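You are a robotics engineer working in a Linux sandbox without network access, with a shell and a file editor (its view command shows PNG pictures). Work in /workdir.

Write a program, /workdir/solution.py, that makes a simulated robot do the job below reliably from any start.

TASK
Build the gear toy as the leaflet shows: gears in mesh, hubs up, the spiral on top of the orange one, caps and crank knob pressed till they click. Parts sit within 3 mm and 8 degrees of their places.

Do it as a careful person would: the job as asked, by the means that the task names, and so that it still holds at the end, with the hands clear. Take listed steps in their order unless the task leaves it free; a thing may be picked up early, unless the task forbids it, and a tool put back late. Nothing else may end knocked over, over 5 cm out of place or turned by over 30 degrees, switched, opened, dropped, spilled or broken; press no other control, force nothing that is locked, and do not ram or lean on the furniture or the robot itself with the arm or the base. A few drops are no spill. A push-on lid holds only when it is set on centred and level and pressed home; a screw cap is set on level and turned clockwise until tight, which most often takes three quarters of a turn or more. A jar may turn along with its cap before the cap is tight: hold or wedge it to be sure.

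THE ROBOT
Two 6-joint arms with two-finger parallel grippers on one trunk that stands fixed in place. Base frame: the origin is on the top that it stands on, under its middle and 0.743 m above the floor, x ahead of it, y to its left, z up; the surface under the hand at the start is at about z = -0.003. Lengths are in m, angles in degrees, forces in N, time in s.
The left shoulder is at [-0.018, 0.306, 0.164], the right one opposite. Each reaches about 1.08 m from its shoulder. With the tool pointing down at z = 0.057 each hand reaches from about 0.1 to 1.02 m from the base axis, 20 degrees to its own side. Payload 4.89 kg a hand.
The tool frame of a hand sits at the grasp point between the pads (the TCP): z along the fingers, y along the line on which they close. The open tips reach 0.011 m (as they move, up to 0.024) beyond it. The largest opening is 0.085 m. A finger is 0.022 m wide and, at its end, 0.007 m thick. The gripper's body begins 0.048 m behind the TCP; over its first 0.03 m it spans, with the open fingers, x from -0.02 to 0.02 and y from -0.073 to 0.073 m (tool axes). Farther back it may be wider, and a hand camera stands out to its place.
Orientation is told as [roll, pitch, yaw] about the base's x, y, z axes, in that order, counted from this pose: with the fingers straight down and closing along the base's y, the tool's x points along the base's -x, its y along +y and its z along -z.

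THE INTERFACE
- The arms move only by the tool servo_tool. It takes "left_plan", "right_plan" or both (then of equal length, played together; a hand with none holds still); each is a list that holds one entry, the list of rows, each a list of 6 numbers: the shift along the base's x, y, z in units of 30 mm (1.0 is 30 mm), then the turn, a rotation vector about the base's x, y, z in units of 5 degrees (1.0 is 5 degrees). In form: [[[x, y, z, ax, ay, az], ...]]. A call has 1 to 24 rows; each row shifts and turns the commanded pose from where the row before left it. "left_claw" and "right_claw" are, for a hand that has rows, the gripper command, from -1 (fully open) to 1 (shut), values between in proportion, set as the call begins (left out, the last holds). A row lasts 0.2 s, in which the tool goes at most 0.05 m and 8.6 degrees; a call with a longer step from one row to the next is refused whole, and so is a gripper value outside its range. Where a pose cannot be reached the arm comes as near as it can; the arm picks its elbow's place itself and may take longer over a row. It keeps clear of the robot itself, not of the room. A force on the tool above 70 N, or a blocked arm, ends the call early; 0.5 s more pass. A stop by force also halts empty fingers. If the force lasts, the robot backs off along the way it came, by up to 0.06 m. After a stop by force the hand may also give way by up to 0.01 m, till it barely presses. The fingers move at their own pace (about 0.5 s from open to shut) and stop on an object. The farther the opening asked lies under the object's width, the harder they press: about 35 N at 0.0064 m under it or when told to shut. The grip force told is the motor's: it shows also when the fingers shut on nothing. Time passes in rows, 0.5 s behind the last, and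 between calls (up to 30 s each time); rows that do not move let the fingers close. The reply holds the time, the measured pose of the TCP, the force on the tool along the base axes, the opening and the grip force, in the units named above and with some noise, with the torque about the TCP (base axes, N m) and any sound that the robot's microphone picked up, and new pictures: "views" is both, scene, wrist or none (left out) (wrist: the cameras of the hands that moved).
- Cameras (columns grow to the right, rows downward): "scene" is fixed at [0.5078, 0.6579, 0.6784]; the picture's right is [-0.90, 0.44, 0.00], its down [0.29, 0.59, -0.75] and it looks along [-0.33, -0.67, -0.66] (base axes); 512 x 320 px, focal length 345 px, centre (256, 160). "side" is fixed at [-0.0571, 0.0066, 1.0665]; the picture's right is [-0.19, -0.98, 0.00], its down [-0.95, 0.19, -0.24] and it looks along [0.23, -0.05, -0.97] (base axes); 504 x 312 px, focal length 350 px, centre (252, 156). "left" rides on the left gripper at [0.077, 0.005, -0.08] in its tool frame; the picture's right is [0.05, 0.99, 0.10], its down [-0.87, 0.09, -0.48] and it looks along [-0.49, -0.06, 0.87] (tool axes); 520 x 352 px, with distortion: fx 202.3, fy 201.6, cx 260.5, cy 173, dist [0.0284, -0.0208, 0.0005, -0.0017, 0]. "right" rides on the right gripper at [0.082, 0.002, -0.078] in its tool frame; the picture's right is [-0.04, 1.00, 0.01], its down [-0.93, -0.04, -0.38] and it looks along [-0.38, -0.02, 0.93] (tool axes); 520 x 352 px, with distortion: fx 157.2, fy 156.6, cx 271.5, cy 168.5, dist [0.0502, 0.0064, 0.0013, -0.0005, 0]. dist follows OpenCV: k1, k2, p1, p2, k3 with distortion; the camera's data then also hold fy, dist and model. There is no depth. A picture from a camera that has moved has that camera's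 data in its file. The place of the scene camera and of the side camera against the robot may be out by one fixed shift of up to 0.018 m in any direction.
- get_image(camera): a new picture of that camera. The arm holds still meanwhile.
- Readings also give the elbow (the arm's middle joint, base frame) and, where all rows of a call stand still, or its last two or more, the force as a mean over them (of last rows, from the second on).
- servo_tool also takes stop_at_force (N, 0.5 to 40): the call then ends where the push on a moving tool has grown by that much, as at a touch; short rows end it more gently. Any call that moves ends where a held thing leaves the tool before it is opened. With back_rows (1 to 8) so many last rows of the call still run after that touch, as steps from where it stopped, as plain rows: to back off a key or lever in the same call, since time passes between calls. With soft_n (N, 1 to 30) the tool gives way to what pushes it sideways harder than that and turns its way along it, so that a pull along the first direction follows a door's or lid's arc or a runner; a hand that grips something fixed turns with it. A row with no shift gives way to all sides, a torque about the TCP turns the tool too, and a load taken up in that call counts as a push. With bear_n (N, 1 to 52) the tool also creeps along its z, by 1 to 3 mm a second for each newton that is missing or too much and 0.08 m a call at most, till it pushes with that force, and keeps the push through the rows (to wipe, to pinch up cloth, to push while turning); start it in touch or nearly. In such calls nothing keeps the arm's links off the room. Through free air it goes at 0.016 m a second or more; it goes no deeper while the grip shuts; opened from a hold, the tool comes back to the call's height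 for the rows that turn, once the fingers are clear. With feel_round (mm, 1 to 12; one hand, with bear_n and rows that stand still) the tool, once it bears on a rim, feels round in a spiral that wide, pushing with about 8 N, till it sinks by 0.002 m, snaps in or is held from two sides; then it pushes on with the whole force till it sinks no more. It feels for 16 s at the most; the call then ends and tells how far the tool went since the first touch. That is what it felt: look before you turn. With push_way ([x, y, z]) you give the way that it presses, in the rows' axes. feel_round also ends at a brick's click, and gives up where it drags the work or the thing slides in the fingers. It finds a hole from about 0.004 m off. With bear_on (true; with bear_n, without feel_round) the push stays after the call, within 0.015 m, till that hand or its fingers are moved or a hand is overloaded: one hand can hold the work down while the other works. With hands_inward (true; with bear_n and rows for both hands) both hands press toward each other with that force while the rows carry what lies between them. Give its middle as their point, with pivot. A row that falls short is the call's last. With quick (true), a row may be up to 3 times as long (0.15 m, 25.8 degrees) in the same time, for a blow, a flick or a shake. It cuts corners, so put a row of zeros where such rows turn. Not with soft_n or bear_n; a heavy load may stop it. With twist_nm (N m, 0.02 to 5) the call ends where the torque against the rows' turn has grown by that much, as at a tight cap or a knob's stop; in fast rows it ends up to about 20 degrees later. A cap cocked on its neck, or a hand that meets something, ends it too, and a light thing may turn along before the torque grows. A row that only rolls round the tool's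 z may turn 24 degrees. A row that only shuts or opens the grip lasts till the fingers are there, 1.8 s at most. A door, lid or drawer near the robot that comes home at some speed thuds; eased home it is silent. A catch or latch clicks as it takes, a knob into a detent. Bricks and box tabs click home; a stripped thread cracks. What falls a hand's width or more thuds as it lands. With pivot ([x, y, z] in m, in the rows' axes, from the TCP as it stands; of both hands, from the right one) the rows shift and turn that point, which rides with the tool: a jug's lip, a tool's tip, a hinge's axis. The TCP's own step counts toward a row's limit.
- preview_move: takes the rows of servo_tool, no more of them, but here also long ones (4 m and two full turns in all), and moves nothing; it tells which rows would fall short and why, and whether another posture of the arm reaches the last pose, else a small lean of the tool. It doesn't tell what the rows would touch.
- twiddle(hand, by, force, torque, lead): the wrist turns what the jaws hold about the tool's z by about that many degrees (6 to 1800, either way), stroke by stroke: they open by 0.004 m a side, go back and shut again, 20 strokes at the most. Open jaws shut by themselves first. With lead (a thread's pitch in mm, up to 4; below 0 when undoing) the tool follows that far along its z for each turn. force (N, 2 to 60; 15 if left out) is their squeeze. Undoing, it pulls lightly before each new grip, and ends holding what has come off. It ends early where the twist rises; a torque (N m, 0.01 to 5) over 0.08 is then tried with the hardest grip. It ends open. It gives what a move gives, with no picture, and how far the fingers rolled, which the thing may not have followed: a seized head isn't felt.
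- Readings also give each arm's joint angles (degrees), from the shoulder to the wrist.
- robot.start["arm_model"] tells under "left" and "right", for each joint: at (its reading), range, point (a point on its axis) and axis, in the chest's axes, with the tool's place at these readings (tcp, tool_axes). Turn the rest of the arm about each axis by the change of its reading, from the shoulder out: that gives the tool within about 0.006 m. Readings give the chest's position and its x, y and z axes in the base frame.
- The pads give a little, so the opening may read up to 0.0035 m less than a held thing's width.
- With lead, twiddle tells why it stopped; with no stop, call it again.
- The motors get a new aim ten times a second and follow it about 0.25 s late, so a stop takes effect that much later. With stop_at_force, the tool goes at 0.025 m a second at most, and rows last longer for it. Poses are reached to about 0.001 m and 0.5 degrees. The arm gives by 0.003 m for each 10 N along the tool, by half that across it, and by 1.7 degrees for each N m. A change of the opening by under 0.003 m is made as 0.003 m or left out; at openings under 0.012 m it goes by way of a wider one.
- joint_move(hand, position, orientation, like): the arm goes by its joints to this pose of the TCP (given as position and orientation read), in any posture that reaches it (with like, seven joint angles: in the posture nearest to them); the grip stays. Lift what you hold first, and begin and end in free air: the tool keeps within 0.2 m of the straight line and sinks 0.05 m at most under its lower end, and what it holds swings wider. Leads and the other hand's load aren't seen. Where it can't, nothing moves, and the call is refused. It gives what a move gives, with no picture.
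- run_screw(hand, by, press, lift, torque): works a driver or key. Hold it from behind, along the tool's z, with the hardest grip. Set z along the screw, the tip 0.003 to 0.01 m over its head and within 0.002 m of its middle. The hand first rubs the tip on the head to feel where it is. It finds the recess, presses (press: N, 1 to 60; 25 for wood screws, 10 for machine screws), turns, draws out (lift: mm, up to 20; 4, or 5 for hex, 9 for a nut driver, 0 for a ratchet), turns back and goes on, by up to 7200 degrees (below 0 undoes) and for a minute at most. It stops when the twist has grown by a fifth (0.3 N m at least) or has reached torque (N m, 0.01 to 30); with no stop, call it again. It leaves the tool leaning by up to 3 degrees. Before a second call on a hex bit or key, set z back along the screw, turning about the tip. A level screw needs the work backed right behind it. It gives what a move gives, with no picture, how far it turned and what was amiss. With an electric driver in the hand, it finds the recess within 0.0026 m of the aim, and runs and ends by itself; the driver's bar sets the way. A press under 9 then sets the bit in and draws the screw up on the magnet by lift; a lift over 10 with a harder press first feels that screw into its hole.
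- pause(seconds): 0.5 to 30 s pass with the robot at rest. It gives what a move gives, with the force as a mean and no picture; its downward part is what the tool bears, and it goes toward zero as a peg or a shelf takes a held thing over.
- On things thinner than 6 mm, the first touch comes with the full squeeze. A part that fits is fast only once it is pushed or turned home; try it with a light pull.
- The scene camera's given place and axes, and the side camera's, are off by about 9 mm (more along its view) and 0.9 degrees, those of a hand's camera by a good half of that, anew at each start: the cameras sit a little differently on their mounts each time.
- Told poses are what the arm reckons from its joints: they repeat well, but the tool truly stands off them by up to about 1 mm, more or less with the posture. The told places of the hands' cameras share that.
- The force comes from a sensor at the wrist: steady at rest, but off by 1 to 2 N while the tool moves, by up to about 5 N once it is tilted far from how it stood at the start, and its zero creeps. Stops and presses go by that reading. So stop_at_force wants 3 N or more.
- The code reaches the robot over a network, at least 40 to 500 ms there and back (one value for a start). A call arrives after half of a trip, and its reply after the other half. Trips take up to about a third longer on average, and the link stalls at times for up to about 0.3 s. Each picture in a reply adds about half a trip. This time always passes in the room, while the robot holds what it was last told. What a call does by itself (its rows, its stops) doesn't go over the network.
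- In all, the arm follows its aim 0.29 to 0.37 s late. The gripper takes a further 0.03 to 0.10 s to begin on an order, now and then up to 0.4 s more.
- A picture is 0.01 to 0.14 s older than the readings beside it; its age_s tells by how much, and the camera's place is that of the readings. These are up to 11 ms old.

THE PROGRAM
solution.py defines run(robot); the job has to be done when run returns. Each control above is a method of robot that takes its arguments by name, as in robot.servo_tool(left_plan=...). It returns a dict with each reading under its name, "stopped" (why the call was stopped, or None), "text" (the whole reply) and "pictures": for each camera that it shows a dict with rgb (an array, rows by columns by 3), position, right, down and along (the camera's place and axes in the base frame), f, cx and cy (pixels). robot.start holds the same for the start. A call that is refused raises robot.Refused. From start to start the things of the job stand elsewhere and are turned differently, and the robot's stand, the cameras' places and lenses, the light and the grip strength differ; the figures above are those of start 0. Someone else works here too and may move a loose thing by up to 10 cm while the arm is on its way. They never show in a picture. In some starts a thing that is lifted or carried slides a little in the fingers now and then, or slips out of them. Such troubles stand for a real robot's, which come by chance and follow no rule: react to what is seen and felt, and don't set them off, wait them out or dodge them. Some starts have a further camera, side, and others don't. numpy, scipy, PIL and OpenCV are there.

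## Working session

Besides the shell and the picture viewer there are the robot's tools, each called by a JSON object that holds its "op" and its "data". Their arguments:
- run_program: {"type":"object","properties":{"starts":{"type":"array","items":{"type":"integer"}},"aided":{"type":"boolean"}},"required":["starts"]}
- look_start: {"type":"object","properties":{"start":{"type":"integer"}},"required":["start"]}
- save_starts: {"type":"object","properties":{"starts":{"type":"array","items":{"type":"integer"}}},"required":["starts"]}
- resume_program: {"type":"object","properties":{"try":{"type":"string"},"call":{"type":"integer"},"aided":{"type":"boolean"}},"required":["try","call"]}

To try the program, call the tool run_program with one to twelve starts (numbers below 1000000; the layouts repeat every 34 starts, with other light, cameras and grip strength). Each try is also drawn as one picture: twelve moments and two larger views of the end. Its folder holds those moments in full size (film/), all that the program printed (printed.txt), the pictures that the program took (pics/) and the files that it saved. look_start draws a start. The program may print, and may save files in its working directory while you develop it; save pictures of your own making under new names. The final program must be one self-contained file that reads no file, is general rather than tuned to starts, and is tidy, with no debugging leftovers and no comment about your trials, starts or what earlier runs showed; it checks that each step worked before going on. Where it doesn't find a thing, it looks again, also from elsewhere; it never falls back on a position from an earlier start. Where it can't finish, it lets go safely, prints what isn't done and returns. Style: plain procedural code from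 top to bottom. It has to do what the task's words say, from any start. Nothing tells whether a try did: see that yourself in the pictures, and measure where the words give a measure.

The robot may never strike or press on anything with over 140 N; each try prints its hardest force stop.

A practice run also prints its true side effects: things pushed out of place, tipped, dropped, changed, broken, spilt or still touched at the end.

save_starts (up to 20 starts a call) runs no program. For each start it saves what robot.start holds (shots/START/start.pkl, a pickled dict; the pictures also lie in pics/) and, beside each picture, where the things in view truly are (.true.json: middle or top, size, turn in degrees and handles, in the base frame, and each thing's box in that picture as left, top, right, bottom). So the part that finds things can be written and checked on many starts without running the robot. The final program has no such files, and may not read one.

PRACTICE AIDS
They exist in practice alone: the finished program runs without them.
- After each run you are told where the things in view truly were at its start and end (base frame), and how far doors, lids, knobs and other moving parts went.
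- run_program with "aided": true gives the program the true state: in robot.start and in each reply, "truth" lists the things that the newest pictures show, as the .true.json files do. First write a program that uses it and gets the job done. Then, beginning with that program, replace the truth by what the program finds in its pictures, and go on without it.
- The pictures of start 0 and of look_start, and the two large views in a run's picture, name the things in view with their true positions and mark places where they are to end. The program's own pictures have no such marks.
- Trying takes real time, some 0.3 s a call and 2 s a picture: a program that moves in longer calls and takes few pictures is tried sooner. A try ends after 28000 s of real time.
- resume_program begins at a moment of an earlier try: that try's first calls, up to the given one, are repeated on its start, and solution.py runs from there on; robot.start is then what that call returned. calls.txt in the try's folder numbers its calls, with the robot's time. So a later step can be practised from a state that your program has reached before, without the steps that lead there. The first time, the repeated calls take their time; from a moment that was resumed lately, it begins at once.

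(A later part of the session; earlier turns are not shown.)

```bash
cd /workdir; cat src/a_head.py src/b_room.py src/c_move.py
```

```text
"""Build the gear toy: five gears, the spiral disc, five caps and the crank knob.

The hand cameras survey the table and calibrate themselves on the board. Each part is then
measured from close by, picked, measured again in the fingers, set home by touch and checked.
Poses are 4x4 matrices in the base frame; lengths are in m, angles in degrees, forces in N.
"""
from types import SimpleNamespace

import cv2
import numpy as np
from scipy import ndimage
from scipy.sparse.csgraph import dijkstra
from scipy.spatial.transform import Rotation

# The toy at scale 1. Axle places are in the board's frame, whose origin is the middle of its top.
BOARD = np.array([0.2973, 0.1468, 0.0198])
AXLES = np.array([[-0.0873, -0.0059], [-0.0223, 0.0316], [0.01945, -0.01825],
                  [0.0655, 0.0203], [0.1009, -0.0151]])
AXLE_HEIGHTS = [0.0295, 0.0295, 0.0295, 0.0385, 0.0295]
AXLE_RADIUS = 0.0047
GEARS = ["red", "yellow", "blue", "orange", "green"]
TEETH = {"red": 20, "yellow": 10, "blue": 16, "orange": 8, "green": 12}
MODULE = 0.005
TOOTH = np.array([[-0.0060, 0.00365], [-0.0031, 0.0034], [-0.0001, 0.0029], [0.0036, 0.00105]])
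HUB_RADII = {"red": 0.0126, "yellow": 0.0126, "blue": 0.0126, "orange": 0.0143, "green": 0.0126}
PLATE_TOP, HUB_TOP, BORE_RADIUS = 0.0100, 0.0206, 0.0050
CRANK_ARM, CRANK_HOLE_RADIUS = 0.0327, 0.0039
DISC_RADIUS, DISC_TOP = 0.0248, 0.0090
CAP_RADIUS, CAP_TOP = 0.0104, 0.0148
KNOB_RADIUS, KNOB_TOP, PEG_RADIUS, PEG_LENGTH = 0.0083, 0.0333, 0.0040, 0.0073
BLOCK = np.array([0.040, 0.040, 0.013])
SHEET_RATIO, SHEET_LEAN, STAND_DEPTH = 0.707, 27.0, 0.46

# Hue, saturation and brightness (the table's is 1) of each kind of thing.
COLOURS = {"red": (0, 0.6, 0.6), "yellow": (43, 0.68, 0.85), "blue": (220, 0.62, 0.65),
           "orange": (20, 0.7, 0.7), "green": (131, 0.48, 0.48), "disc": (33, 0.36, 0.8),
           "cap": (20, 0.33, 0.42), "knob": (33, 0.39, 1.0), "block": (33, 0.38, 1.0),
           "board": (33, 0.38, 1.15)}
# The leaflet's coloured pictures, by which its stand is located: red, green, blue and wood.
SHEET_PRINT = ["...www.........r........w....www.bb.....",
               "..wWWWWWww...rrrrw..wwwwWw...rrr.bb.ww..",
               "...wwwwWWw...wwwwwwwrrrwwwwwwwwwwwwwwww.",
               "................wwwwwrwwwwwww.....wwww..",
               ".........w..................w...........",
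               "...........ww...........................",
               ".wwwwWw.......ggww..wwwwww....wrww..w...",
               ".....wwww..bb.wwww..ww..wwww...ww.......",
               "...b.wwww...wwwww....bb....w............",
               ".............ww.........................",
               "............wrrWWwww.....wwWWWWWwwwwwww.",
               "...........wWrrWw...wWww.wWrrWWw..wwwww.",
               "..wrrwwww..wwwWWwbb.wwww.wrrrrwbbb.wgww.",
               "..wwrw...........wwwwww..wWWrWw...wwwww.",
               "........................................"]
PRINT_TINTS = {".": (0, 0), "w": (0.1, 0.15), "W": (0.2, 0.25), "r": (0.45, 0.03),
               "g": (-0.15, 0.15), "b": (-0.12, -0.2)}

# The robot. The left arm is the mirror image of the right one.
MIRROR = {"left": np.array([1.0, -1.0, 1.0]), "right": np.ones(3)}
OTHER = {"left": "right", "right": "left"}
UP = np.array([0.0, 0.0, 1.0])
SHOULDER = np.array([0.06, -0.42, 0.164])
UPPER_ARM, FOREARM, WRIST_STEP, WRIST_TO_TCP = 0.425, 0.392, 0.1, 0.242
JOINT_LOW = np.array([-110, -70, 12, -55, 20, -168])
JOINT_HIGH = np.array([110, 100, 161, 265, 160, 168])
LINK_RADII = np.array([0.06, 0.06, 0.05, 0.055, 0.038, 0.04, 0.04, 0.04])
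PARK_JOINTS = np.array([-5.0, -25.0, 78.0, 53.0, 90.0, 0.0])
PARKINGS = [PARK_JOINTS, np.array([30.0, 0.0, 20.0, 20.0, 90.0, 0.0]), np.array([80.0, 0.0, 15.0, 15.0, 90.0, 0.0])]
MAX_OPENING = 0.085
UNSEEN_LEAFLET_X, UNSEEN_WALL_Y, TABLE_WIDTH = 0.37, -0.53, 1.2
TRAVEL_FLOOR, HOVER, PLACE_HOVER = 0.06, 0.08, 0.055
PAD_HALF, TIP_GAP = 0.011, 0.0018


class Setback(Exception):
    """A step did not work; the caller may look again and retry."""


# ---------------------------------------------------------------- geometry

def shifted(x=0.0, y=0.0, z=0.0):
    """Translation(s) as 4x4 matrices."""
    x, y, z = np.broadcast_arrays(x, y, z)
    pose = np.tile(np.eye(4), x.shape + (1, 1))
    pose[..., :3, 3] = np.stack([x, y, z], -1)
    return pose


def turned(x=0.0, y=0.0, z=0.0):
    """Rotation vector(s) in degrees as 4x4 matrices."""
    vector = np.stack(np.broadcast_arrays(x, y, z), -1).astype(float)
    pose = np.tile(np.eye(4), vector.shape[:-1] + (1, 1))
    matrices = Rotation.from_rotvec(vector.reshape(-1, 3), degrees=True).as_matrix()
    pose[..., :3, :3] = matrices.reshape(vector.shape + (3,))
    return pose


def inverse(pose):
    return np.linalg.inv(pose)


def carried(pose, points):
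    """Points of a frame, given in its parent's frame."""
    return points @ np.swapaxes(pose[..., :3, :3], -1, -2) + pose[..., None, :3, 3]


def tool_down(yaw, lean):
    """Tool orientation; a positive lean lifts the camera side and keeps the jaws level."""
    return turned(z=yaw) @ turned(y=lean) @ turned(y=180)


def difference(start, end):
    """Shift and rotation vector that lead from one pose to another."""
    turn = Rotation.from_matrix(end[..., :3, :3] @ np.swapaxes(start[..., :3, :3], -1, -2))
    return np.concatenate([end[..., :3, 3] - start[..., :3, 3], turn.as_rotvec(degrees=True)], -1)


def length(vectors):
    return np.linalg.norm(vectors, axis=-1)


def dot(a, b):
    return (a * b).sum(-1)


def heading(vector):
    return np.degrees(np.arctan2(vector[1], vector[0]))


def wrapped(angle, period=360.0):
    return (angle + period / 2) % period - period / 2


def tilt_of(pose):
    return np.degrees(np.arccos(np.clip(pose[..., 2, 2], -1, 1)))


def combinations(*axes):
    """Every combination of the given values, one flat array per axis."""
    return [a.ravel() for a in np.meshgrid(*axes, indexing="ij")]


def ring(radius, z, x=0.0, y=0.0, count=28):
    angle = np.arange(count) * 2 * np.pi / count
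    return np.c_[x + radius * np.cos(angle), y + radius * np.sin(angle), np.full(count, z)]


def segment_distance(a, b, c, d):
    """Distance between the segments a-b and c-d."""
    u, v, w = b - a, d - c, a - c
    uu, uv, vv, uw, vw = dot(u, u) + 1e-12, dot(u, v), dot(v, v) + 1e-12, dot(u, w), dot(v, w)
    s = np.clip((uv * vw - vv * uw) / (uu * vv - uv * uv + 1e-14), 0, 1)
    t = np.clip((uv * s + vw) / vv, 0, 1)
    s = np.clip((uv * t - uw) / uu, 0, 1)
    return length(w + s[..., None] * u - t[..., None] * v)


def solid_distance(points, solid):
    """Signed distance of points to a solid: (round?, middle, half sizes)."""
    is_round, middle, half = solid
    local = np.abs(points - middle)
    if is_round:
        excess = np.stack([length(local[..., :2]) - half[0], local[..., 2] - half[2]], -1)
    else:
        excess = local - half
    return length(np.maximum(excess, 0)) + np.minimum(excess.max(-1), 0)


def cylinder(radius, bottom, top, x=0.0, y=0.0):
    return True, np.array([x, y, (bottom + top) / 2]), np.array([radius, radius, (top - bottom) / 2])


def box(size, x=0.0, y=0.0, z=0.0):
    return False, np.array([x, y, z]), np.array(size) / 2


# ---------------------------------------------------------------- the robot's shape

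def arm_shape(hand, joints):
    """Tool pose and the end points of the eight link capsules at these joint angles."""
    q = np.radians(np.moveaxis(np.asarray(joints, float), -1, 0))[..., None]
    ahead = np.cos(q[0]) * [1, 0, 0] + np.sin(q[0]) * [0, 1, 0]
    side = np.cross(UP, ahead)
    upper = np.sin(q[1]) * ahead + np.cos(q[1]) * UP
    fore = np.sin(q[1] + q[2]) * ahead + np.cos(q[1] + q[2]) * UP
    pitch = q[1] + q[2] - q[3]
    step = np.cos(pitch) * ahead - np.sin(pitch) * UP
    z = np.cross(side, step) * np.sin(q[4]) + side * np.cos(q[4])
    x = -step * np.cos(q[5]) - np.cross(z, step) * np.sin(q[5])
    column = SHOULDER + 0 * side
    shoulder = column + 0.138 * side
    elbow = shoulder + UPPER_ARM * upper - 0.131 * side
    wrist1 = elbow + FOREARM * fore
    wrist2 = wrist1 + 0.127 * side
    wrist3 = wrist2 + WRIST_STEP * step
    spans = [(column, UP, -0.1, 0.02), (shoulder, side, -0.1, 0.02), (shoulder, upper, 0, 0.4),
             (elbow, side, 0.02, 0.14), (elbow, fore, 0.01, 0.39), (wrist1, side, -0.02, 0.12),
             (wrist2, step, -0.01, 0.11), (wrist3, z, -0.02, 0.06)]
    mirror = MIRROR[hand]
    starts = np.stack([p + a * way for p, way, a, _ in spans], -2) * mirror
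    ends = np.stack([p + b * way for p, way, _, b in spans], -2) * mirror
    pose = shifted(*np.moveaxis((wrist3 + WRIST_TO_TCP * z) * mirror, -1, 0))
    pose[..., :3, :3] = np.stack([x * mirror, np.cross(z * mirror, x * mirror), z * mirror], -1)
    return pose, starts, ends


def joints_for(hand, pose):
    """Joint angles of the elbow-up posture for a tool pose; NaN where it is out of reach."""
    x, z, place = (pose[..., :3, k] * MIRROR[hand] for k in (0, 2, 3))
    wrist = place - WRIST_TO_TCP * z - SHOULDER
    with np.errstate(invalid="ignore", divide="ignore"):
        pan = np.arctan2(wrist[..., 1], wrist[..., 0]) - np.arcsin(0.134 / length(wrist[..., :2]))
        ahead = np.stack([np.cos(pan), np.sin(pan), 0 * pan], -1)
        pitch = np.arctan2(-dot(z, ahead), -z[..., 2])
        step = np.cos(pitch)[..., None] * ahead - np.sin(pitch)[..., None] * UP
        wrist = wrist - WRIST_STEP * step
        out, high = dot(wrist, ahead), wrist[..., 2]
        elbow = np.arccos((out ** 2 + high ** 2 - UPPER_ARM ** 2 - FOREARM ** 2)
                          / (2 * UPPER_ARM * FOREARM))
        lift = np.arctan2(out, high) - np.arctan2(FOREARM * np.sin(elbow),
                                                  UPPER_ARM + FOREARM * np.cos(elbow))
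        bend = np.arccos(dot(z, np.cross(UP, ahead)))
    roll = np.arctan2(-dot(np.cross(z, step), x), -dot(step, x))
    return np.degrees(np.stack([pan, lift, elbow, lift + elbow - pitch, bend, roll], -1))


def tip_reach(opening):
    """How far the fingertips reach beyond the TCP at this opening."""
    return np.sqrt(0.0575 ** 2 - (opening / 2 - 0.0057) ** 2) - 0.033


def hand_spheres(opening):
    """Rows of x, y, z, radius and the margin that the robot keeps from itself (tool frame)."""
    tip, half = tip_reach(opening), opening / 2
    swing = 0.57 - np.arcsin((half - 0.0057) / 0.0575)
    rows = [[0, 0, z, 0.04, 0.02] for z in (-0.095, -0.125, -0.155)]
    rows += [[0.083, 0, -0.095, 0.028, -0.007], [0.05, 0, -0.115, 0.015, 0]]
    for s in (1, -1):
        for x in (-0.0085, -0.003, 0.003, 0.0085):
            rows += [[x, s * (half + 0.0035), tip - 0.003, 0.0035, 0.007]]
        for x in (-0.007, 0.007):
            rows += [[x, s * (half + 0.0045), tip - 0.011, 0.0045, 0.007],
                     [x, s * (half + 0.007), tip - 0.02, 0.005, 0.007],
                     [x, s * (half + 0.008), tip - 0.031, 0.0075, 0.007]]
        rows += [[0, s * (half + 0.01), tip - 0.044, 0.014, 0.008],
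                 [0, s * (half + 0.02), tip - 0.052, 0.014, 0.008],
                 [0, s * (half / 2 + 0.012), tip - 0.07, 0.02, 0.002],
                 [0, s * (0.025 + 0.032 * np.cos(swing)), 0.032 * np.sin(swing) - 0.083, 0.015, 0.007]]
    return np.array(rows)


MAST = (np.array([0.0, 0.0, 0.09]), np.array([-0.16, 0.0, 0.7]), 0.018)
MAST_FOOT = cylinder(0.05, -0.1, 0.048)
MAST_BRACKET = box([0.19, 0.048, 0.02], x=-0.022, z=0.11)
BASE_PLATES = [box([0.19, 0.19, 0.024], *(SHOULDER * m)[:2]) for m in MIRROR.values()]


def self_clearance(job, hand, joints, opening):
    """Room left between an arm at these joint angles (n x 6) and the rest of the robot."""
    pose, starts, ends = arm_shape(hand, joints)
    spheres = hand_spheres(opening)
    centres = carried(pose, spheres[:, :3])
    a, b = np.concatenate([starts, centres], 1), np.concatenate([ends, centres], 1)
    radii = np.r_[LINK_RADII + 0.0205, spheres[:, 3] + spheres[:, 4]]

    def gap(first, c, d, radius):
        return (segment_distance(a[:, first:], b[:, first:], c, d) - radii[first:] - radius).min(1)

    gaps = [gap(first, starts[:, [k]], ends[:, [k]], radii[k] - slack)
            for k, first, slack in ((0, 4, 0), (1, 5, 0), (2, 5, 0), (4, 8, 0.015))]
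    gaps.append(gap(2, *MAST))
    other = job.pose[OTHER[hand]]
    _, other_starts, other_ends = arm_shape(OTHER[hand], joints_for(OTHER[hand], other))
    gaps += [gap(2, other_starts[k], other_ends[k], radii[k]) for k in range(8)]
    gaps.append(gap(2, *carried(other, np.array([[0.02, 0, -0.12], [0.01, 0, -0.05]])), 0.1))
    feet = [cylinder(0.095, -0.1, 0.083, *(SHOULDER * m)[:2]) for m in MIRROR.values()]
    gaps += [(solid_distance(centres, solid) - radii[8:]).min(1) for solid in feet + [MAST_FOOT]]
    gaps.append(0.002 * np.minimum(joints - JOINT_LOW, JOINT_HIGH - joints).min(1))
    return np.nan_to_num(np.min(gaps, 0), nan=-1.0)


# ---------------------------------------------------------------- the room's shape

def outer_radius(kind):
    if kind in TEETH:
        return TEETH[kind] * MODULE / 2 + TOOTH[-1, 0]
    return {"disc": DISC_RADIUS, "cap": CAP_RADIUS, "knob": KNOB_RADIUS}[kind]


def tiers(job, kind):
    """A part as stacked cylinders (radius, bottom, top); the last one is where it is gripped."""
    if kind in TEETH:
        rows = [[outer_radius(kind), 0, PLATE_TOP], [HUB_RADII[kind], PLATE_TOP, HUB_TOP]]
    else:
        rows = {"disc": [[DISC_RADIUS, 0, DISC_TOP]], "cap": [[CAP_RADIUS, 0, CAP_TOP]],
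                "knob": [[PEG_RADIUS, -PEG_LENGTH, 0], [KNOB_RADIUS, 0, KNOB_TOP]]}[kind]
    return np.array(rows) * job.scale


def sheet_pose(foot):
    """Frame of the leaflet's printed face, from the frame of the middle of its lower edge."""
    return foot @ turned(x=90 - SHEET_LEAN)


def table_depth(job):
    """How far ahead the table is known to go, in the wall's frame: to the back of the leaflet."""
    return (inverse(job.wall) @ job.leaflet.pose @ shifted(y=job.leaflet.width * STAND_DEPTH))[0, 3]


def obstacles(job, without=()):
    """Everything that the arms must keep off, as (pose, solid)."""
    solids = [(np.eye(4), MAST_BRACKET), (job.wall, box([4, 1, 4], y=-0.505)),
              (job.wall, box([4, 1, 0.2], y=TABLE_WIDTH + 0.56))]
    if job.leaflet is None:
        solids.append((sheet_pose(shifted(UNSEEN_LEAFLET_X) @ turned(z=-90)),
                       box([0.8, 0.32, 0.3], y=0.16, z=-0.15)))
    else:
        width, height = job.leaflet.width, job.leaflet.width * SHEET_RATIO
        solids.append((sheet_pose(job.leaflet.pose),
                       box([width + 0.02, height + 0.02, 0.308], y=height / 2, z=-0.15)))
        solids.append((job.wall, box([1, 4, 4], x=table_depth(job) + 0.51)))
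    if job.board is not None:
        size = BOARD * job.scale
        solids.append((job.board, box(size, z=-size[2] / 2)))
        solids += [(job.board, cylinder(AXLE_RADIUS, 0, top * job.scale, *place * job.scale))
                   for k, (place, top) in enumerate(zip(AXLES, AXLE_HEIGHTS)) if k not in without]
    if job.block is not None:
        solids.append((job.block, box(BLOCK, z=BLOCK[2] / 2)))
    for part in job.parts:
        if part.pose is not None and part.name not in without:
            solids += [(part.pose, cylinder(*tier)) for tier in tiers(job, part.kind)]
    return solids


def load_spheres(job, kind, in_hand):
    """Spheres (x, y, z, radius in the tool frame) that stand for a held part."""
    radius, bottom, _ = tiers(job, kind)[0]
    centres = np.r_[ring(radius - 0.004, bottom + 0.004, count=14),
                    ring(radius / 2, bottom + 0.004, count=6)]
    return np.c_[carried(in_hand, centres), np.full(len(centres), 0.005)]


def room_clearance(job, hand, joints, opening, solids, load=None, floor=-0.02):
    """Room left between an arm and the solids; fingers and load stay `floor` above the table."""
    pose, starts, ends = arm_shape(hand, joints)
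    spheres = hand_spheres(opening)[:, :4]
    if load is not None:
        spheres = np.r_[spheres, load]
    centres, radii = [carried(pose, spheres[:, :3])], [spheres[:, 3]]
    for link, count in ((1, 2), (3, 2), (4, 7), (5, 3), (6, 3), (7, 2)):
        share = np.linspace(0, 1, count)[:, None]
        centres.append(starts[:, [link]] * (1 - share) + ends[:, [link]] * share)
        radii.append(np.full(count, LINK_RADII[link]))
    centres, radii = np.concatenate(centres, 1), 1.3 * np.concatenate(radii)
    gaps = centres[..., 2] - job.table - np.where(radii < 0.02, floor, max(floor, 0))
    for place, solid in solids:
        gaps = np.minimum(gaps, solid_distance(carried(inverse(place), centres), solid))
    return np.nan_to_num((gaps - radii).min(1), nan=-1.0)


def clearance(job, hand, poses, opening, solids, load=None, floor=-0.02):
    """Room left at each of these tool poses; negative where a pose cannot be taken."""
    joints = joints_for(hand, poses)
    room = np.full(len(poses), -1.0)
    valid = ((joints > JOINT_LOW) & (joints < JOINT_HIGH)).all(1)
    if valid.any():
        room[valid] = self_clearance(job, hand, joints[valid], opening)
        valid = room > -0.01
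    if valid.any():
        room[valid] = np.minimum(room[valid], room_clearance(job, hand, joints[valid], opening,
                                                             solids, load, floor))
    return room


# ---------------------------------------------------------------- moving

def note(job, reply):
    """Keep the readings of a reply."""
    job.reply = reply
    for hand in MIRROR:
        if hand + "_position" in reply:
            pose = shifted(*reply[hand + "_position"])
            pose[:3, :3] = Rotation.from_euler("xyz", reply[hand + "_orientation"],
                                               degrees=True).as_matrix()
            job.pose[hand] = pose @ turned(y=180)
            job.width[hand] = reply[hand + "_width"]
    return reply


def servo(job, hand, steps, opening=None, **options):
    """Run steps (shift in m, turn in degrees) in one call; tell why it stopped, if it did."""
    rows = np.asarray(steps, float).reshape(-1, 6) / [0.03, 0.03, 0.03, 5, 5, 5]
    options[hand + "_plan"] = [rows.tolist()]
    if opening is not None:
        options[hand + "_claw"] = float(np.clip(1 - 2 * opening / MAX_OPENING, -1, 1))
    stopped = note(job, job.robot.servo_tool(**options))["stopped"]
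    if job.held is not None and job.width[job.held.hand] < 0.6 * job.held.width:
        name, job.held = job.held.part.name, None
        raise Setback("the %s slipped out of the fingers" % name)
    return stopped


def rest(job, hand, rows=2, **options):
    return servo(job, hand, np.zeros((rows, 6)), **options)


def split(step, pace):
    """A step as equal rows of at most `pace` metres."""
    count = int(np.ceil(max(length(step[:3]) / pace, length(step[3:]) / 6, 1)))
    return np.tile(step / min(count, 22), (min(count, 22), 1))


def slide(job, hand, goal, pace=0.02, **options):
    """Move straight to a pose nearby."""
    return servo(job, hand, split(difference(job.pose[hand], goal), pace), **options)


def rise(job, hand, height, pace=0.02, **options):
    """Move straight up, or down for a negative height."""
    return servo(job, hand, split(np.array([0, 0, height, 0, 0, 0]), pace), **options)


def trim(job, hand, goal):
    """Take up the last error, in the whole millimetres and half degrees that the arm resolves."""
    grain = np.array([0.001, 0.001, 0.001, 0.5, 0.5, 0.5])
    for _ in range(3):
        error = difference(job.pose[hand], goal) / grain
        step = np.where(np.abs(error) > 0.6, np.round(error), 0)
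        if not step.any():
            break
        servo(job, hand, np.r_[split(step * grain, 0.01), np.zeros((1, 6))])


def between(a, b, spacing):
    return np.linspace(a, b, int(np.abs(b - a).max() / spacing) + 2)


def find_path(job, hand, goal, opening, load):
    """Joint-space corners of a free path to a pose: the shortest way through a lazy roadmap."""
    solids = obstacles(job)

    def room(joints):
        return np.c_[self_clearance(job, hand, joints, opening),
                     room_clearance(job, hand, joints, opening, solids, load, TRAVEL_FLOOR)]

    poses = np.array([job.pose[hand], goal])
    ends = joints_for(hand, poses)
    if np.isnan(ends).any():
        raise Setback("a pose is out of reach")
    needed = np.minimum(room(ends).min(0) - 0.002, 0.015)
    lifted = joints_for(hand, shifted(z=[[0.04], [0.1], [0.2], [0.3]]) @ poses).reshape(-1, 6)
    seeds = np.r_[ends, lifted[~np.isnan(lifted).any(1)], [PARK_JOINTS]]
    mixed = job.random.dirichlet(np.full(len(seeds), 0.25), 120) @ seeds
    mixed += job.random.normal(0, 14, mixed.shape) * job.random.random((len(mixed), 1))
    nodes = np.r_[seeds, mixed]
    nodes = nodes[(room(nodes) >= needed).all(1)]
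    cost = length((nodes[:, None] - nodes) * [1, 1, 1, 0.6, 0.6, 0.3]) + 3
    free = set()
    for _ in range(1200):
        previous = dijkstra(cost, indices=1, return_predecessors=True)[1]
        if previous[0] < 0:
            break
        route = [0]
        while route[-1] != 1:
            route.append(previous[route[-1]])
        for a, b in zip(route, route[1:]):
            if (a, b) not in free and (room(between(nodes[a], nodes[b], 2.0)) < needed).any():
                cost[a, b] = cost[b, a] = 0
                break
            free.add((a, b))
        else:
            return nodes[route]
    raise Setback("no free path")


def path_steps(hand, corners, pace):
    """Rows that follow a joint-space path, slower at both of its ends."""
    joints = np.concatenate([between(a, b, 0.1) for a, b in zip(corners, corners[1:])])
    poses = arm_shape(hand, joints)[0]
    fine = difference(poses[:-1], poses[1:])
    effort = np.max([length(fine[:, :3]) / pace, length(fine[:, 3:]) / 7.8,
                     np.abs(np.diff(joints, axis=0)).max(1) / 10], 0)
    progress = np.r_[0, np.cumsum(effort)]
    shares = np.r_[0, 0.5, np.ones(int(progress[-1])), 0.5].cumsum()
    picked = np.round(np.interp(shares / shares[-1] * progress[-1], progress, np.arange(len(poses))))
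    poses = poses[picked.astype(int)]
    return difference(poses[:-1], poses[1:])


def in_reach(job, hand, steps):
    """Ask the robot whether it can follow these steps."""
    rows = np.asarray(steps) / [0.03, 0.03, 0.03, 5, 5, 5]
    try:
        return "fall short" not in job.robot.preview_move(**{hand + "_plan": [rows.tolist()]})["text"]
    except job.robot.Refused:
        return False


def travel(job, hand, goal, opening=None, load=None):
    """Move through free air to a pose, round whatever is in the way."""
    for _ in range(5):
        corners = find_path(job, hand, goal, max(opening or 0, job.width[hand]), load)
        steps = path_steps(hand, corners, 0.045 if load is None else 0.035)
        for chunk in np.array_split(steps, -(-len(steps) // 24)):
            if not in_reach(job, hand, chunk):
                break
            stopped = servo(job, hand, chunk, opening)
            if stopped:
                raise Setback("a move was stopped: " + stopped)
        else:
            if length(difference(job.pose[hand], goal)[:3]) < 0.005:
                return
    raise Setback("the arm cannot get to a pose")


def park(job, hand, joints=PARK_JOINTS):
    goal = arm_shape(hand, joints)[0]
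    if length(difference(job.pose[hand], goal)[:3]) > 0.01:
        travel(job, hand, goal)
```

```bash
cd /workdir; cat src/d_see.py src/e_plan.py
```

```text
# ---------------------------------------------------------------- cameras

def view_from(job, hand):
    """The hand camera's picture in the last reply, with all that is needed to measure in it."""
    picture = job.reply["pictures"][hand]
    told = shifted(*picture["position"])
    axes = np.array([picture["right"], picture["down"], picture["along"]]).T
    told[:3, :3] = Rotation.from_matrix(axes).as_matrix()
    view = SimpleNamespace(
        hand=hand, told=told, tool=job.pose[hand], rgb=picture["rgb"].astype(np.float32),
        focal=np.array([picture["f"], picture.get("fy", picture["f"])]),
        centre=np.array([picture["cx"], picture["cy"]]) - 0.5,
        dist=np.array(picture.get("dist", np.zeros(5)), float))
    fingers = [carried(view.tool, hull) for hull in finger_hulls(job.width[hand])]
    view.open = (~silhouette(job, view, fingers) & ~robot_mask(job, view)).astype(np.float32)
    balance_colours(job, view)
    return view


def look(job, hand):
    rest(job, hand, views="wrist")
    return view_from(job, hand)


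def camera_of(job, view):
    return view.told @ job.mount[view.hand]


def pixels_of(view, local):
    """Pixels of points in the camera's frame; far outside the picture for what it cannot see."""
    flat = local[..., :2] / np.maximum(local[..., 2:], 1e-4)
    x, y = np.moveaxis(flat / np.maximum(length(flat)[..., None] / 2.4, 1), -1, 0)
    k1, k2, p1, p2, k3 = view.dist
    squares = np.linspace(0, 5.8, 59)
    rising = 1 + 3 * k1 * squares + 5 * k2 * squares ** 2 + 7 * k3 * squares ** 3 > 0.1
    r2 = np.minimum(x * x + y * y, squares[np.cumprod(rising) > 0][-1])
    bent = flat * (1 + k1 * r2 + k2 * r2 ** 2 + k3 * r2 ** 3)[..., None]
    bent += np.stack([2 * p1 * x * y + p2 * (r2 + 2 * x * x),
                      2 * p2 * x * y + p1 * (r2 + 2 * y * y)], -1)
    return np.clip(bent * view.focal + view.centre, -9000, 9000)


def project(job, view, points):
    camera = camera_of(job, view)
    return pixels_of(view, (points - camera[:3, 3]) @ camera[:3, :3])


def sample(image, pixels):
    """Bilinear values of an image at these pixels; zero outside."""
    flat = pixels.reshape(-1, 2).astype(np.float32)
    padded = np.resize(flat, (len(flat) // 1000 + 1, 1000, 2))
    values = cv2.remap(image.astype(np.float32, copy=False), padded, None, cv2.INTER_LINEAR)
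    channels = image.shape[2:]
    return values.reshape((-1,) + channels)[:len(flat)].reshape(pixels.shape[:-1] + channels)


def silhouette(job, view, hulls):
    """Mask of the pixels that these convex bodies cover."""
    mask = np.zeros(view.rgb.shape[:2], np.uint8)
    camera = camera_of(job, view)
    for hull in hulls:
        hull = hull[(hull - camera[:3, 3]) @ camera[:3, 2] > 0.005]
        if len(hull):
            corners = np.round(project(job, view, hull)).astype(np.int32)
            cv2.fillConvexPoly(mask, cv2.convexHull(corners), 1)
    return mask > 0


def finger_hulls(opening):
    """Convex bodies in the tool frame that hold the fingers, with a little to spare."""
    tip, half = tip_reach(opening), opening / 2
    sections = [(0.013, half - 0.001, half + 0.009, tip + 0.001),
                (0.014, half - 0.001, half + 0.016, tip - 0.036),
                (0.021, half - 0.002, half + 0.03, tip - 0.042),
                (0.022, 0, 0.055 + 0.4 * half, -0.06)]
    levels = [np.array([[x, y, z] for x in (-wide, wide) for y in (inner, outer)])
              for wide, inner, outer, z in sections]
    return [np.r_[a, b] * [1, side, 1] for a, b in zip(levels, levels[1:]) for side in (1, -1)]


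def robot_mask(job, view):
    """Mask of the pixels in which a hand camera sees the arms or the mast."""
    height, width = view.rgb.shape[:2]
    grid = np.stack(np.meshgrid(np.arange(3.5, width, 8), np.arange(3.5, height, 8)), -1)
    rays = np.dstack([(grid - view.centre) / view.focal, np.ones(grid.shape[:2])])
    for _ in range(6):
        rays[..., :2] += 0.4 * (grid - pixels_of(view, rays)) / view.focal
    camera = camera_of(job, view)
    far = carried(camera, 1.5 * rays / length(rays)[..., None])
    capsules = [MAST[:2] + (0.03,), (0.045 * UP, 0.09 * UP, 0.048),
                (np.array([-0.1, 0, 0.11]), np.array([0.055, 0, 0.11]), 0.03)]
    for hand, pose in job.pose.items():
        _, starts, ends = arm_shape(hand, joints_for(hand, pose))
        capsules += list(zip(starts, ends, LINK_RADII + 0.004))[:5 if hand == view.hand else 8]
    capsules.append((*carried(job.pose[OTHER[view.hand]], np.outer([-0.15, -0.02], UP)), 0.08))
    hidden = np.any([segment_distance(camera[:3, 3], far, a, b) < r for a, b, r in capsules], 0)
    return cv2.resize(hidden.astype(np.float32), (width, height)) > 0.5


def balance_colours(job, view):
    """Scale a picture so that the table is grey with brightness 1; close-ups reuse the last scale."""
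    x, y = combinations(np.arange(0, 0.5, 0.01), np.arange(-0.5, 0.5, 0.01))
    pixels = project(job, view, np.c_[x, y, np.full(len(x), job.table)])
    colours = sample(view.rgb, pixels)[sample(view.open, pixels) > 0.99] + 1
    if view.told[2, 3] > 0.27 and len(colours) > 300:
        colours = colours[colours.sum(1) >= np.percentile(colours.sum(1), 30)]
        level = colours.mean(1, keepdims=True)
        job.greys[view.hand].append(np.median(colours / level, 0) * np.median(level))
    view.rgb /= np.median(job.greys[view.hand] or [view.rgb.mean((0, 1))], 0).astype(np.float32)


def tint_of(rgb):
    """Red against green and green against blue, whatever the brightness."""
    return -np.diff(rgb, axis=-1) / (rgb.max(-1, keepdims=True) + 0.04)


def colour_match(kind, rgb):
    """1 for a colour that is just this kind's, falling to 0 for a foreign one."""
    hue, saturation, value = cv2.cvtColor(np.float32([[rgb]]), cv2.COLOR_RGB2HSV)[0, 0]
    own = COLOURS[kind]
    misfit = [wrapped(hue - own[0]) / (18 if kind in ("blue", "green") else 7),
              (saturation - own[1]) / 0.11, np.log((value + 0.01) / own[2]) / 0.35]
    return 1 / (1 + (np.sum(np.square(misfit)) / 12) ** 2)


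def blend(job, views, points):
    """Mean colour of these points over the views, and how well they were seen."""
    total, weights = 0, 1e-9
    for view in views:
        pixels = project(job, view, points)
        offset = view.told[:3, 3] - points
        seen = sample(view.open, pixels) > 0.99
        if job.leaflet is not None:
            seen &= ~behind_leaflet(job, view.told[:3, 3], points)
        weight = (seen * offset[..., 2] ** 2 / length(offset) ** 5)[..., None]
        total, weights = total + weight * sample(view.rgb, pixels), weights + weight
    return total / weights, weights[..., 0]


def behind_leaflet(job, eye, points):
    frame = inverse(sheet_pose(job.leaflet.pose))
    eye, points = carried(frame, eye[None])[0], carried(frame, points)
    share = np.clip(eye[2] / np.maximum(eye[2] - points[..., 2], 1e-6), 0, 1)
    across = np.minimum(np.abs(eye[0] + share * (points[..., 0] - eye[0])), np.abs(points[..., 0]))
    return (points[..., 2] < 0) & (across < job.leaflet.width / 2 + 0.005)


# ---------------------------------------------------------------- finding things

def best_guess(job, score, middle, spread):
    """The values within a range that score best, by a random search that narrows down."""
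    guesses = middle + np.multiply(spread, job.random.uniform(-1, 1, (800, len(middle))))
    for scatter in np.geomspace(0.25, 0.015, 10):
        best = guesses[np.argsort(-score(guesses))[:6]]
        noise = job.random.normal(0, scatter, (120, len(middle)))
        guesses = np.r_[best, np.repeat(best, 20, 0) + noise * spread]
    scores = score(guesses)
    return guesses[scores.argmax()], scores.max()


def find_leaflet(job, views):
    """Locate the leaflet's stand by matching its coloured pictures."""
    printed = np.array([[PRINT_TINTS[c] for c in row] for row in SHEET_PRINT], float)
    printed = ndimage.gaussian_filter(printed, (0.5, 1, 0))[:, ::2].reshape(-1, 2)
    up, across = combinations(0.58 - 0.04 * np.arange(15), -0.4875 + 0.05 * np.arange(20))
    blurred = [SimpleNamespace(**{**vars(v), "rgb": cv2.GaussianBlur(tint_of(v.rgb), (0, 0), 3)})
               for v in views]

    def score(guesses):
        x, y, yaw, width = guesses.T
        points = carried(sheet_pose(shifted(x, y, job.table) @ turned(z=yaw)),
                         width[:, None, None] * np.c_[across, up, 0 * up])
        tints = blend(job, blurred, points)[0]
        a, b = tints - tints.mean(1, keepdims=True), printed - printed.mean(0)
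        return (a * b).sum((1, 2)) / np.sqrt((a * a).sum((1, 2)) * (b * b).sum() + 1e-9)

    job.leaflet = None
    for _ in range(3):
        (x, y, yaw, width), match = best_guess(job, score, [0.48, 0, -90, 0.42], [0.12, 0.2, 18, 0.04])
        if match > 0.7:
            job.leaflet = SimpleNamespace(pose=shifted(x, y, job.table) @ turned(z=yaw), width=width)
            return match
    raise Setback("the leaflet's stand was not found")


def find_wall(job, views):
    """Locate the table's right edge, behind which the wall stands."""
    along, across = np.arange(-0.12, 0.22, 0.005), np.array([-0.003, 0.003])

    def score(guesses):
        line = np.stack(np.broadcast_arrays(along[:, None], across, 0), -1).reshape(-1, 3)
        points = carried(shifted(0.32, guesses[:, 0], job.table) @ turned(z=guesses[:, 1]), line)
        total = 0
        for view in views:
            pixels = project(job, view, points).reshape(len(guesses), -1, 2, 2)
            step = np.diff(np.log(sample(view.rgb, pixels) + 0.05), axis=2)[:, :, 0]
            seen = sample(view.open, pixels).min(2) > 0.99
            total = total + (seen * np.minimum(length(step), 0.25)).mean(1)
        return total

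    (y, yaw), strength = best_guess(job, score, [-0.66, 0], [0.16, 10])
    job.wall = shifted(0.32, y) @ turned(z=yaw)
    return strength


def gear_outline(kind):
    """Corners of a gear's teeth; one tooth points along x."""
    half = TOOTH + [TEETH[kind] * MODULE / 2, 0]
    half[0, 0] = np.sqrt(half[0, 0] ** 2 - half[0, 1] ** 2)
    tooth = np.c_[np.r_[half * [1, -1], half[::-1]], np.full(8, PLATE_TOP)]
    return carried(turned(z=np.arange(TEETH[kind]) * 360 / TEETH[kind]), tooth).reshape(-1, 3)


def rounded_rectangle(size, radius, z):
    corners = ring(radius, z, count=48)[1::2]
    return corners + np.sign(corners) * [size[0] / 2 - radius, size[1] / 2 - radius, 0]


def footprint(kind):
    """A thing's outline as it lies on the table, and the turns in which it is looked for."""
    if kind in TEETH:
        return gear_outline(kind), np.arange(4) * 90 / TEETH[kind]
    if kind == "knob":
        return rounded_rectangle([KNOB_TOP + 0.003, 2 * KNOB_RADIUS], 0.005, 0), np.arange(0, 180, 10)
    if kind == "block":
        return rounded_rectangle(BLOCK, 0.001, 0), np.arange(0, 90, 10)
    if kind == "board":
        return rounded_rectangle(BOARD, 0.0143, 0), np.arange(0, 180, 2)
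    return ring(outer_radius(kind), 0), [0]


def table_map(job, views, low, high, cell, height):
    """The table from above, cut at a height over it: its colours and where it was seen."""
    x, y = np.meshgrid(np.arange(low[0], high[0], cell), np.arange(low[1], high[1], cell))
    points = np.dstack([x, y, np.full(x.shape, job.table + height)])
    rgb, weight = blend(job, views, points)
    ahead, across, _ = np.moveaxis(carried(inverse(job.wall), points), -1, 0)
    seen = (weight > 0.3) & (across > 0) & (across < TABLE_WIDTH) & (ahead < table_depth(job))
    for plate in BASE_PLATES:
        seen &= solid_distance(points * [1, 1, 0], plate) > 0
    return SimpleNamespace(points=points, cell=cell, rgb=rgb, seen=seen)


def sightings(job, chart, kind):
    """Places on a map where a thing of this kind may lie, each with a score up to 1."""
    own = tint_of(cv2.cvtColor(np.float32([[COLOURS[kind]]]), cv2.COLOR_HSV2RGB)[0, 0])
    alike = np.clip((tint_of(chart.rgb) @ own / (own @ own) - 0.25) / 0.35, 0, 1)
    alike *= chart.seen * np.clip(5 - 2 * chart.rgb.max(-1) / COLOURS[kind][2], 0, 1)
    outline, yaws = footprint(kind)
    reach = int((length(outline[:, :2]).max() + 0.008) / chart.cell)
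    overlaps, shapes = [], []
    for yaw in yaws:
        shape = np.zeros((4 * (2 * reach + 1),) * 2, np.float32)
        corners = carried(turned(z=yaw), outline)[:, :2] * job.scale / chart.cell
        cv2.fillPoly(shape, [np.round(4 * (corners + reach) + 1.5).astype(np.int32)], 1)
        shape = cv2.resize(shape, None, fx=0.25, fy=0.25, interpolation=cv2.INTER_AREA)
        rim = np.float32(ndimage.distance_transform_edt(shape < 0.5) * chart.cell < 0.007) - shape
        inside, visible, around = (
            cv2.filter2D(np.float32(image), -1, kernel / kernel.sum(), borderType=cv2.BORDER_CONSTANT)
            for image, kernel in ((alike, shape), (chart.seen, shape), (alike, rim)))
        overlaps.append((inside - 0.8 * around) / np.maximum(visible, 0.75))
        shapes.append(np.argwhere(shape > 0.9) - reach)
    turn, overlap = np.argmax(overlaps, 0), np.max(overlaps, 0)
    found = []
    for peak in zip(*np.nonzero((overlap == ndimage.maximum_filter(overlap, reach)) & (overlap > 0.3))):
        cells = tuple(np.clip(shapes[turn[peak]] + peak, 0, np.array(turn.shape) - 1).T)
        colour = np.median(chart.rgb[cells][alike[cells] >= 0.9 * alike[cells].max()], 0)
        pose = shifted(*chart.points[peak][:2], job.table) @ turned(z=yaws[turn[peak]])
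        found.append(SimpleNamespace(kind=kind, pose=pose, score=overlap[peak] * colour_match(kind, colour)))
    return sorted(found, key=lambda sighting: -sighting.score)


# ---------------------------------------------------------------- measuring by edges

WARM, DARK = np.array([1.5, 0, -1.5]), np.full(3, -0.5)


def contour(points, tint=None, solid=False, behind=()):
    """A visible line of a thing: a closed curve, or the silhouette of a convex solid."""
    return SimpleNamespace(points=points, tint=tint, solid=solid, behind=behind)


def lathed(profile, x=0.0, y=0.0):
    return np.concatenate([ring(radius, z, x, y) for radius, z in profile])


def contours_of(kind, bare_axles=()):
    """The lines by which a thing is measured, at scale 1."""
    if kind in TEETH:
        hub = [lathed([(HUB_RADII[kind], PLATE_TOP), (HUB_RADII[kind], HUB_TOP)])]
        lines = [contour(gear_outline(kind), behind=hub), contour(ring(HUB_RADII[kind], HUB_TOP)),
                 contour(ring(BORE_RADIUS, HUB_TOP), DARK)]
        if kind == "red":
            lines.append(contour(ring(CRANK_HOLE_RADIUS, PLATE_TOP, CRANK_ARM), DARK, behind=hub))
        return lines
    if kind == "disc":
        return [contour(lathed([(DISC_RADIUS, 0), (DISC_RADIUS, DISC_TOP)]), WARM, True)]
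    if kind == "cap":
        return [contour(lathed([(CAP_RADIUS, 0), (CAP_RADIUS, CAP_TOP - 0.003),
                                (CAP_RADIUS - 0.001, CAP_TOP - 0.001), (CAP_RADIUS - 0.003, CAP_TOP)]),
                        WARM + DARK / 4, True)]
    if kind == "knob":
        body = lathed([(KNOB_RADIUS, 0), (KNOB_RADIUS, KNOB_TOP - 0.003),
                       (KNOB_RADIUS - 0.001, KNOB_TOP - 0.001), (KNOB_RADIUS - 0.003, KNOB_TOP)])
        peg = lathed([(PEG_RADIUS, 0), (PEG_RADIUS, 0.0006 - PEG_LENGTH), (PEG_RADIUS - 0.0006, -PEG_LENGTH)])
        return [contour(body, WARM, True, [peg]), contour(peg, WARM, True, [body])]
    if kind == "block":
        return [contour(np.r_[rounded_rectangle(BLOCK, 0.001, 0), rounded_rectangle(BLOCK, 0.001, BLOCK[2])],
                        WARM, True)]
    axles = [lathed([(AXLE_RADIUS, 0), (AXLE_RADIUS, AXLE_HEIGHTS[k] - 0.001),
                     (AXLE_RADIUS - 0.001, AXLE_HEIGHTS[k])], *AXLES[k]) for k in bare_axles]
    return ([contour(rounded_rectangle(BOARD, 0.0143, -0.0014), WARM, behind=axles)]
            + [contour(axle, DARK, True) for axle in axles])


def trace(view, to_camera, line):
    """Evenly spaced points along a contour as a camera sees it, and their outward normals."""
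    pixels = pixels_of(view, carried(to_camera, line.points)).astype(np.float32)
    first = cv2.convexHull(pixels, returnPoints=False)[:, 0] if line.solid else np.arange(len(pixels))
    if cv2.contourArea(pixels[first], True) < 0:
        first = first[::-1]
    second = np.roll(first, -1)
    sides = pixels[second] - pixels[first]
    spans = np.clip(length(sides), 1e-6, 600)
    stations = np.arange(0.01, spans.sum(), max(1.5, spans.sum() / 400))
    k = np.minimum(np.searchsorted(spans.cumsum(), stations), len(spans) - 1)
    share = ((spans.cumsum()[k] - stations) / spans[k])[:, None]
    points = line.points[first[k]] * share + line.points[second[k]] * (1 - share)
    return points, sides[k, ::-1] * [1, -1] / np.maximum(length(sides[k]), 1e-6)[:, None]


def edge_offsets(view, pixels, normals, reach, tint):
    """How far along each normal the picture's edge lies, and how strong it is (0 for none)."""
    along = np.arange(-reach - 2, reach + 2.01, 0.25)
    profiles = sample(view.rgb, pixels[:, None] + along[:, None] * normals[:, None])
    slope = 4 * ndimage.gaussian_filter1d(profiles, 2.8, axis=1, order=1)[:, 7:-7]
    slope = length(slope) if tint is None else -slope @ tint
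    before, at, after = slope[:, :-2], slope[:, 1:-1], slope[:, 2:]
    peaks = np.where((at >= before) & (at >= after) & (at > 0.015), at, 0)
    best = np.arange(len(peaks)), (peaks / (1 + (along[8:-8] / reach) ** 2)).argmax(1)
    nudge = 0.125 * (before - after)[best] / np.minimum((before - 2 * at + after)[best], -1e-9)
    return along[8:-8][best[1]] + np.clip(nudge, -0.125, 0.125), peaks[best]


def moved_by(values):
    return shifted(*values[:3]) @ turned(*values[3:6])


def fit(job, views, lines, pose, spreads, reaches=(5, 3, 2, 1.5), covers=()):
    """Adjust a pose till its contours lie on the pictures' edges.

    The spreads say how far each value may change: shift and turn in the thing's own frame,
    then optionally its scale and the six values of each hand camera's mount.
    """
    spreads = np.r_[spreads, np.zeros(19 - len(spreads))]
    free, values = np.flatnonzero(spreads), np.zeros(19)
    clear = [view.open * ~silhouette(job, view, covers) for view in views]

    def mounts(v):
        return {hand: job.mount[hand] @ moved_by(v[k:k + 6]) for hand, k in zip(MIRROR, (7, 13))}

    def to_cameras(v):
        thing, mount = pose @ moved_by(v) @ np.diag([job.scale + v[6]] * 3 + [1]), mounts(v)
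        return [inverse(view.told @ mount[view.hand]) @ thing for view in views]

    def errors(v, marks):
        return np.concatenate([dot(pixels_of(view, carried(frame, m[:, :3])) - m[:, 3:5], m[:, 5:7])
                               for view, frame, m in zip(views, to_cameras(v), marks)])

    for reach in reaches:
        marks = [edge_marks(view, frame, lines, mask, reach)
                 for view, frame, mask in zip(views, to_cameras(values), clear)]
        strength, seen, index = np.concatenate(marks)[:, 7:].T
        for _ in range(3):
            error = errors(values, marks)
            slopes = np.array([errors(values + 1e-3 * spreads * (np.arange(19) == k), marks) - error
                               for k in free]) * 1e3
            weight = np.minimum(strength / 0.07, 1) / (1 + (error / max(0.35, reach / 3)) ** 2)
            step = np.linalg.solve((slopes * weight) @ slopes.T + np.eye(len(free)),
                                   (slopes * weight) @ error + values[free] / spreads[free])
            values[free] -= step * spreads[free]
    hit = np.minimum(strength / 0.035, 1) * np.exp(-(errors(values, marks) / 1.0) ** 2)
    return SimpleNamespace(
        pose=pose @ moved_by(values), scale=job.scale + values[6], mounts=mounts(values),
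        quality=hit.sum() / max(seen.sum(), 0.25 * len(seen)),
        by_line=[hit[index == k].sum() / max(seen[index == k].sum(), 1) for k in range(len(lines))])


def edge_marks(view, to_camera, lines, clear, reach):
    """Rows of model point, edge pixel, normal, edge strength, whether in sight, and line number."""
    rows = []
    for k, line in enumerate(lines):
        points, normals = trace(view, to_camera, line)
        pixels = pixels_of(view, carried(to_camera, points))
        offset, strength = edge_offsets(view, pixels, normals, reach, line.tint)
        edge = pixels + offset[:, None] * normals
        seen = sample(clear, np.array([pixels, edge - 2 * normals, edge + 2 * normals])).min(0) > 0.99
        for body in line.behind:
            hull = cv2.convexHull(pixels_of(view, carried(to_camera, body)).astype(np.float32))
            seen &= np.array([cv2.pointPolygonTest(hull, p, True) < -1 for p in pixels.tolist()])
        rows.append(np.c_[points, edge, normals, strength * seen, seen, np.full(len(seen), k)])
    return np.concatenate(rows)


# ---------------------------------------------------------------- choosing a grip

def grip_width(job, kind):
    return 2 * tiers(job, kind)[-1][0]


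def grip_poses(job, part):
    """Tool poses that grip a part where it is, with the fingertips just above what it stands on."""
    radius, bottom, top = tiers(job, part.kind)[-1]
    if tilt_of(part.pose) < 45:
        yaw, lean = combinations(np.arange(0, 360, 10), [0, 10, -10, 20, -20, 30, -30, 40, -40, 50])
        inset = PAD_HALF * np.clip(1 - np.abs(lean) / 55, 0, 1)
        foot = carried(part.pose, bottom * UP[None])[0]
        foot = foot + (TIP_GAP + inset * np.sin(np.radians(np.abs(lean))))[:, None] * UP
    else:
        yaw, lean = combinations(heading(part.pose[:, 2]) + np.array([0, 180]), np.arange(-50, 71, 5))
        inset = PAD_HALF * np.clip(1 - np.abs(lean) / 20, 0, 1)
        foot = carried(part.pose, 0.7 * top * UP[None])[0] - radius * UP
        foot = foot + (TIP_GAP + inset * np.sin(np.radians(np.abs(lean))))[:, None] * UP
    return (shifted(*foot.T) @ tool_down(yaw, lean)
            @ shifted(np.sign(lean) * (PAD_HALF - inset), 0, -tip_reach(2 * radius)))


def approach_cost(job, hand, poses, opening, solids, hover=HOVER):
    """How awkward it is to come straight down to each pose; infinite where it cannot be done."""
    room = np.full(len(poses), 1.0)
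    for height, floor in ((0, -0.02), (hover / 2, -0.02), (hover, 0.02)):
        alive = room > 0
        room[alive] = np.minimum(room[alive], clearance(job, hand, shifted(z=height) @ poses[alive],
                                                        opening, solids, floor=floor))
    joints = joints_for(hand, poses)
    lean = 180 - tilt_of(poses)
    cost = (lean / np.where(poses[:, 2, 0] < 0, 20, 30) + 0.006 / (np.maximum(room, 0) + 0.002)
            + np.abs(joints[:, 5]) / 600 + length(poses[:, :3, 3] - SHOULDER * MIRROR[hand]))
    return np.where(room > 0, cost, np.inf)


def plan_transfer(job, part, goals, without=()):
    """The handiest way to grip a part so that it can be set down in one of these poses."""
    width, picks = grip_width(job, part.kind), grip_poses(job, part)
    around_part, around_goal = obstacles(job, [part.name]), obstacles(job, [part.name, *without])
    best = SimpleNamespace(cost=np.inf)
    for rank, parking in enumerate(PARKINGS):
        for hand in MIRROR:
            idle = arm_shape(OTHER[hand], parking)[0]
            scene = SimpleNamespace(**{**vars(job), "pose": {OTHER[hand]: idle}})
            for spare, penalty in ((0.011, rank), (0.006, rank + 1)):
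                if penalty + 2 > best.cost:
                    break
                costs = penalty + approach_cost(scene, hand, picks, width + spare, around_part)
                costs += job.random.random(len(costs)) * 0.4 * part.setbacks
                for k in np.argsort(costs):
                    if costs[k] + 0.6 + (180 - tilt_of(picks[k])) / 30 * (tilt_of(part.pose) < 45) >= best.cost:
                        break
                    places = goals @ inverse(part.pose) @ picks[k]
                    totals = costs[k] + approach_cost(scene, hand, places, width + 0.006,
                                                      around_goal, PLACE_HOVER)
                    if totals.min() < best.cost:
                        best = SimpleNamespace(cost=totals.min(), hand=hand, parking=parking, pick=picks[k],
                                               opening=width + spare, place=places[totals.argmin()])
    return best if np.isfinite(best.cost) else None


def seats(job, part):
    """All poses in which a part is in its place on the toy."""
    if part.kind == "knob":
        seat = named(job, "red").pose @ shifted(CRANK_ARM * job.scale, 0, PLATE_TOP * job.scale)
        return seat @ turned(z=np.arange(0, 360, 10))
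    height = 0 if part.kind in TEETH else HUB_TOP
    if part.kind == "cap" and GEARS[part.axle] == "orange":
        height += DISC_TOP
    seat = job.board @ shifted(*AXLES[part.axle] * job.scale, height * job.scale)
    if part.kind not in TEETH:
        return seat @ turned(z=np.arange(0, 360, 10))
    if part.axle == 0:
        return seat[None]
    neighbour = named(job, GEARS[part.axle - 1])
    line = heading(AXLES[part.axle] - AXLES[part.axle - 1])
    teeth_past = (line - heading((inverse(job.board) @ neighbour.pose)[:, 0])) / 360 * TEETH[neighbour.kind]
    return seat @ turned(z=line + 180 + (teeth_past + 0.5 + np.arange(TEETH[part.kind])) * 360 / TEETH[part.kind])


def named(job, name):
    return next(part for part in job.parts if part.name == name)


def parts_list():
    """The parts in the leaflet's order, each with the axle that it belongs to."""
    rows = [(kind, kind, k) for k, kind in enumerate(GEARS)] + [("disc", "disc", GEARS.index("orange"))]
    rows += [("cap of " + kind, "cap", k) for k, kind in enumerate(GEARS)] + [("knob", "knob", None)]
    return [SimpleNamespace(name=name, kind=kind, axle=axle, pose=None, placed=False, done=False, setbacks=0)
            for name, kind, axle in rows]
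```

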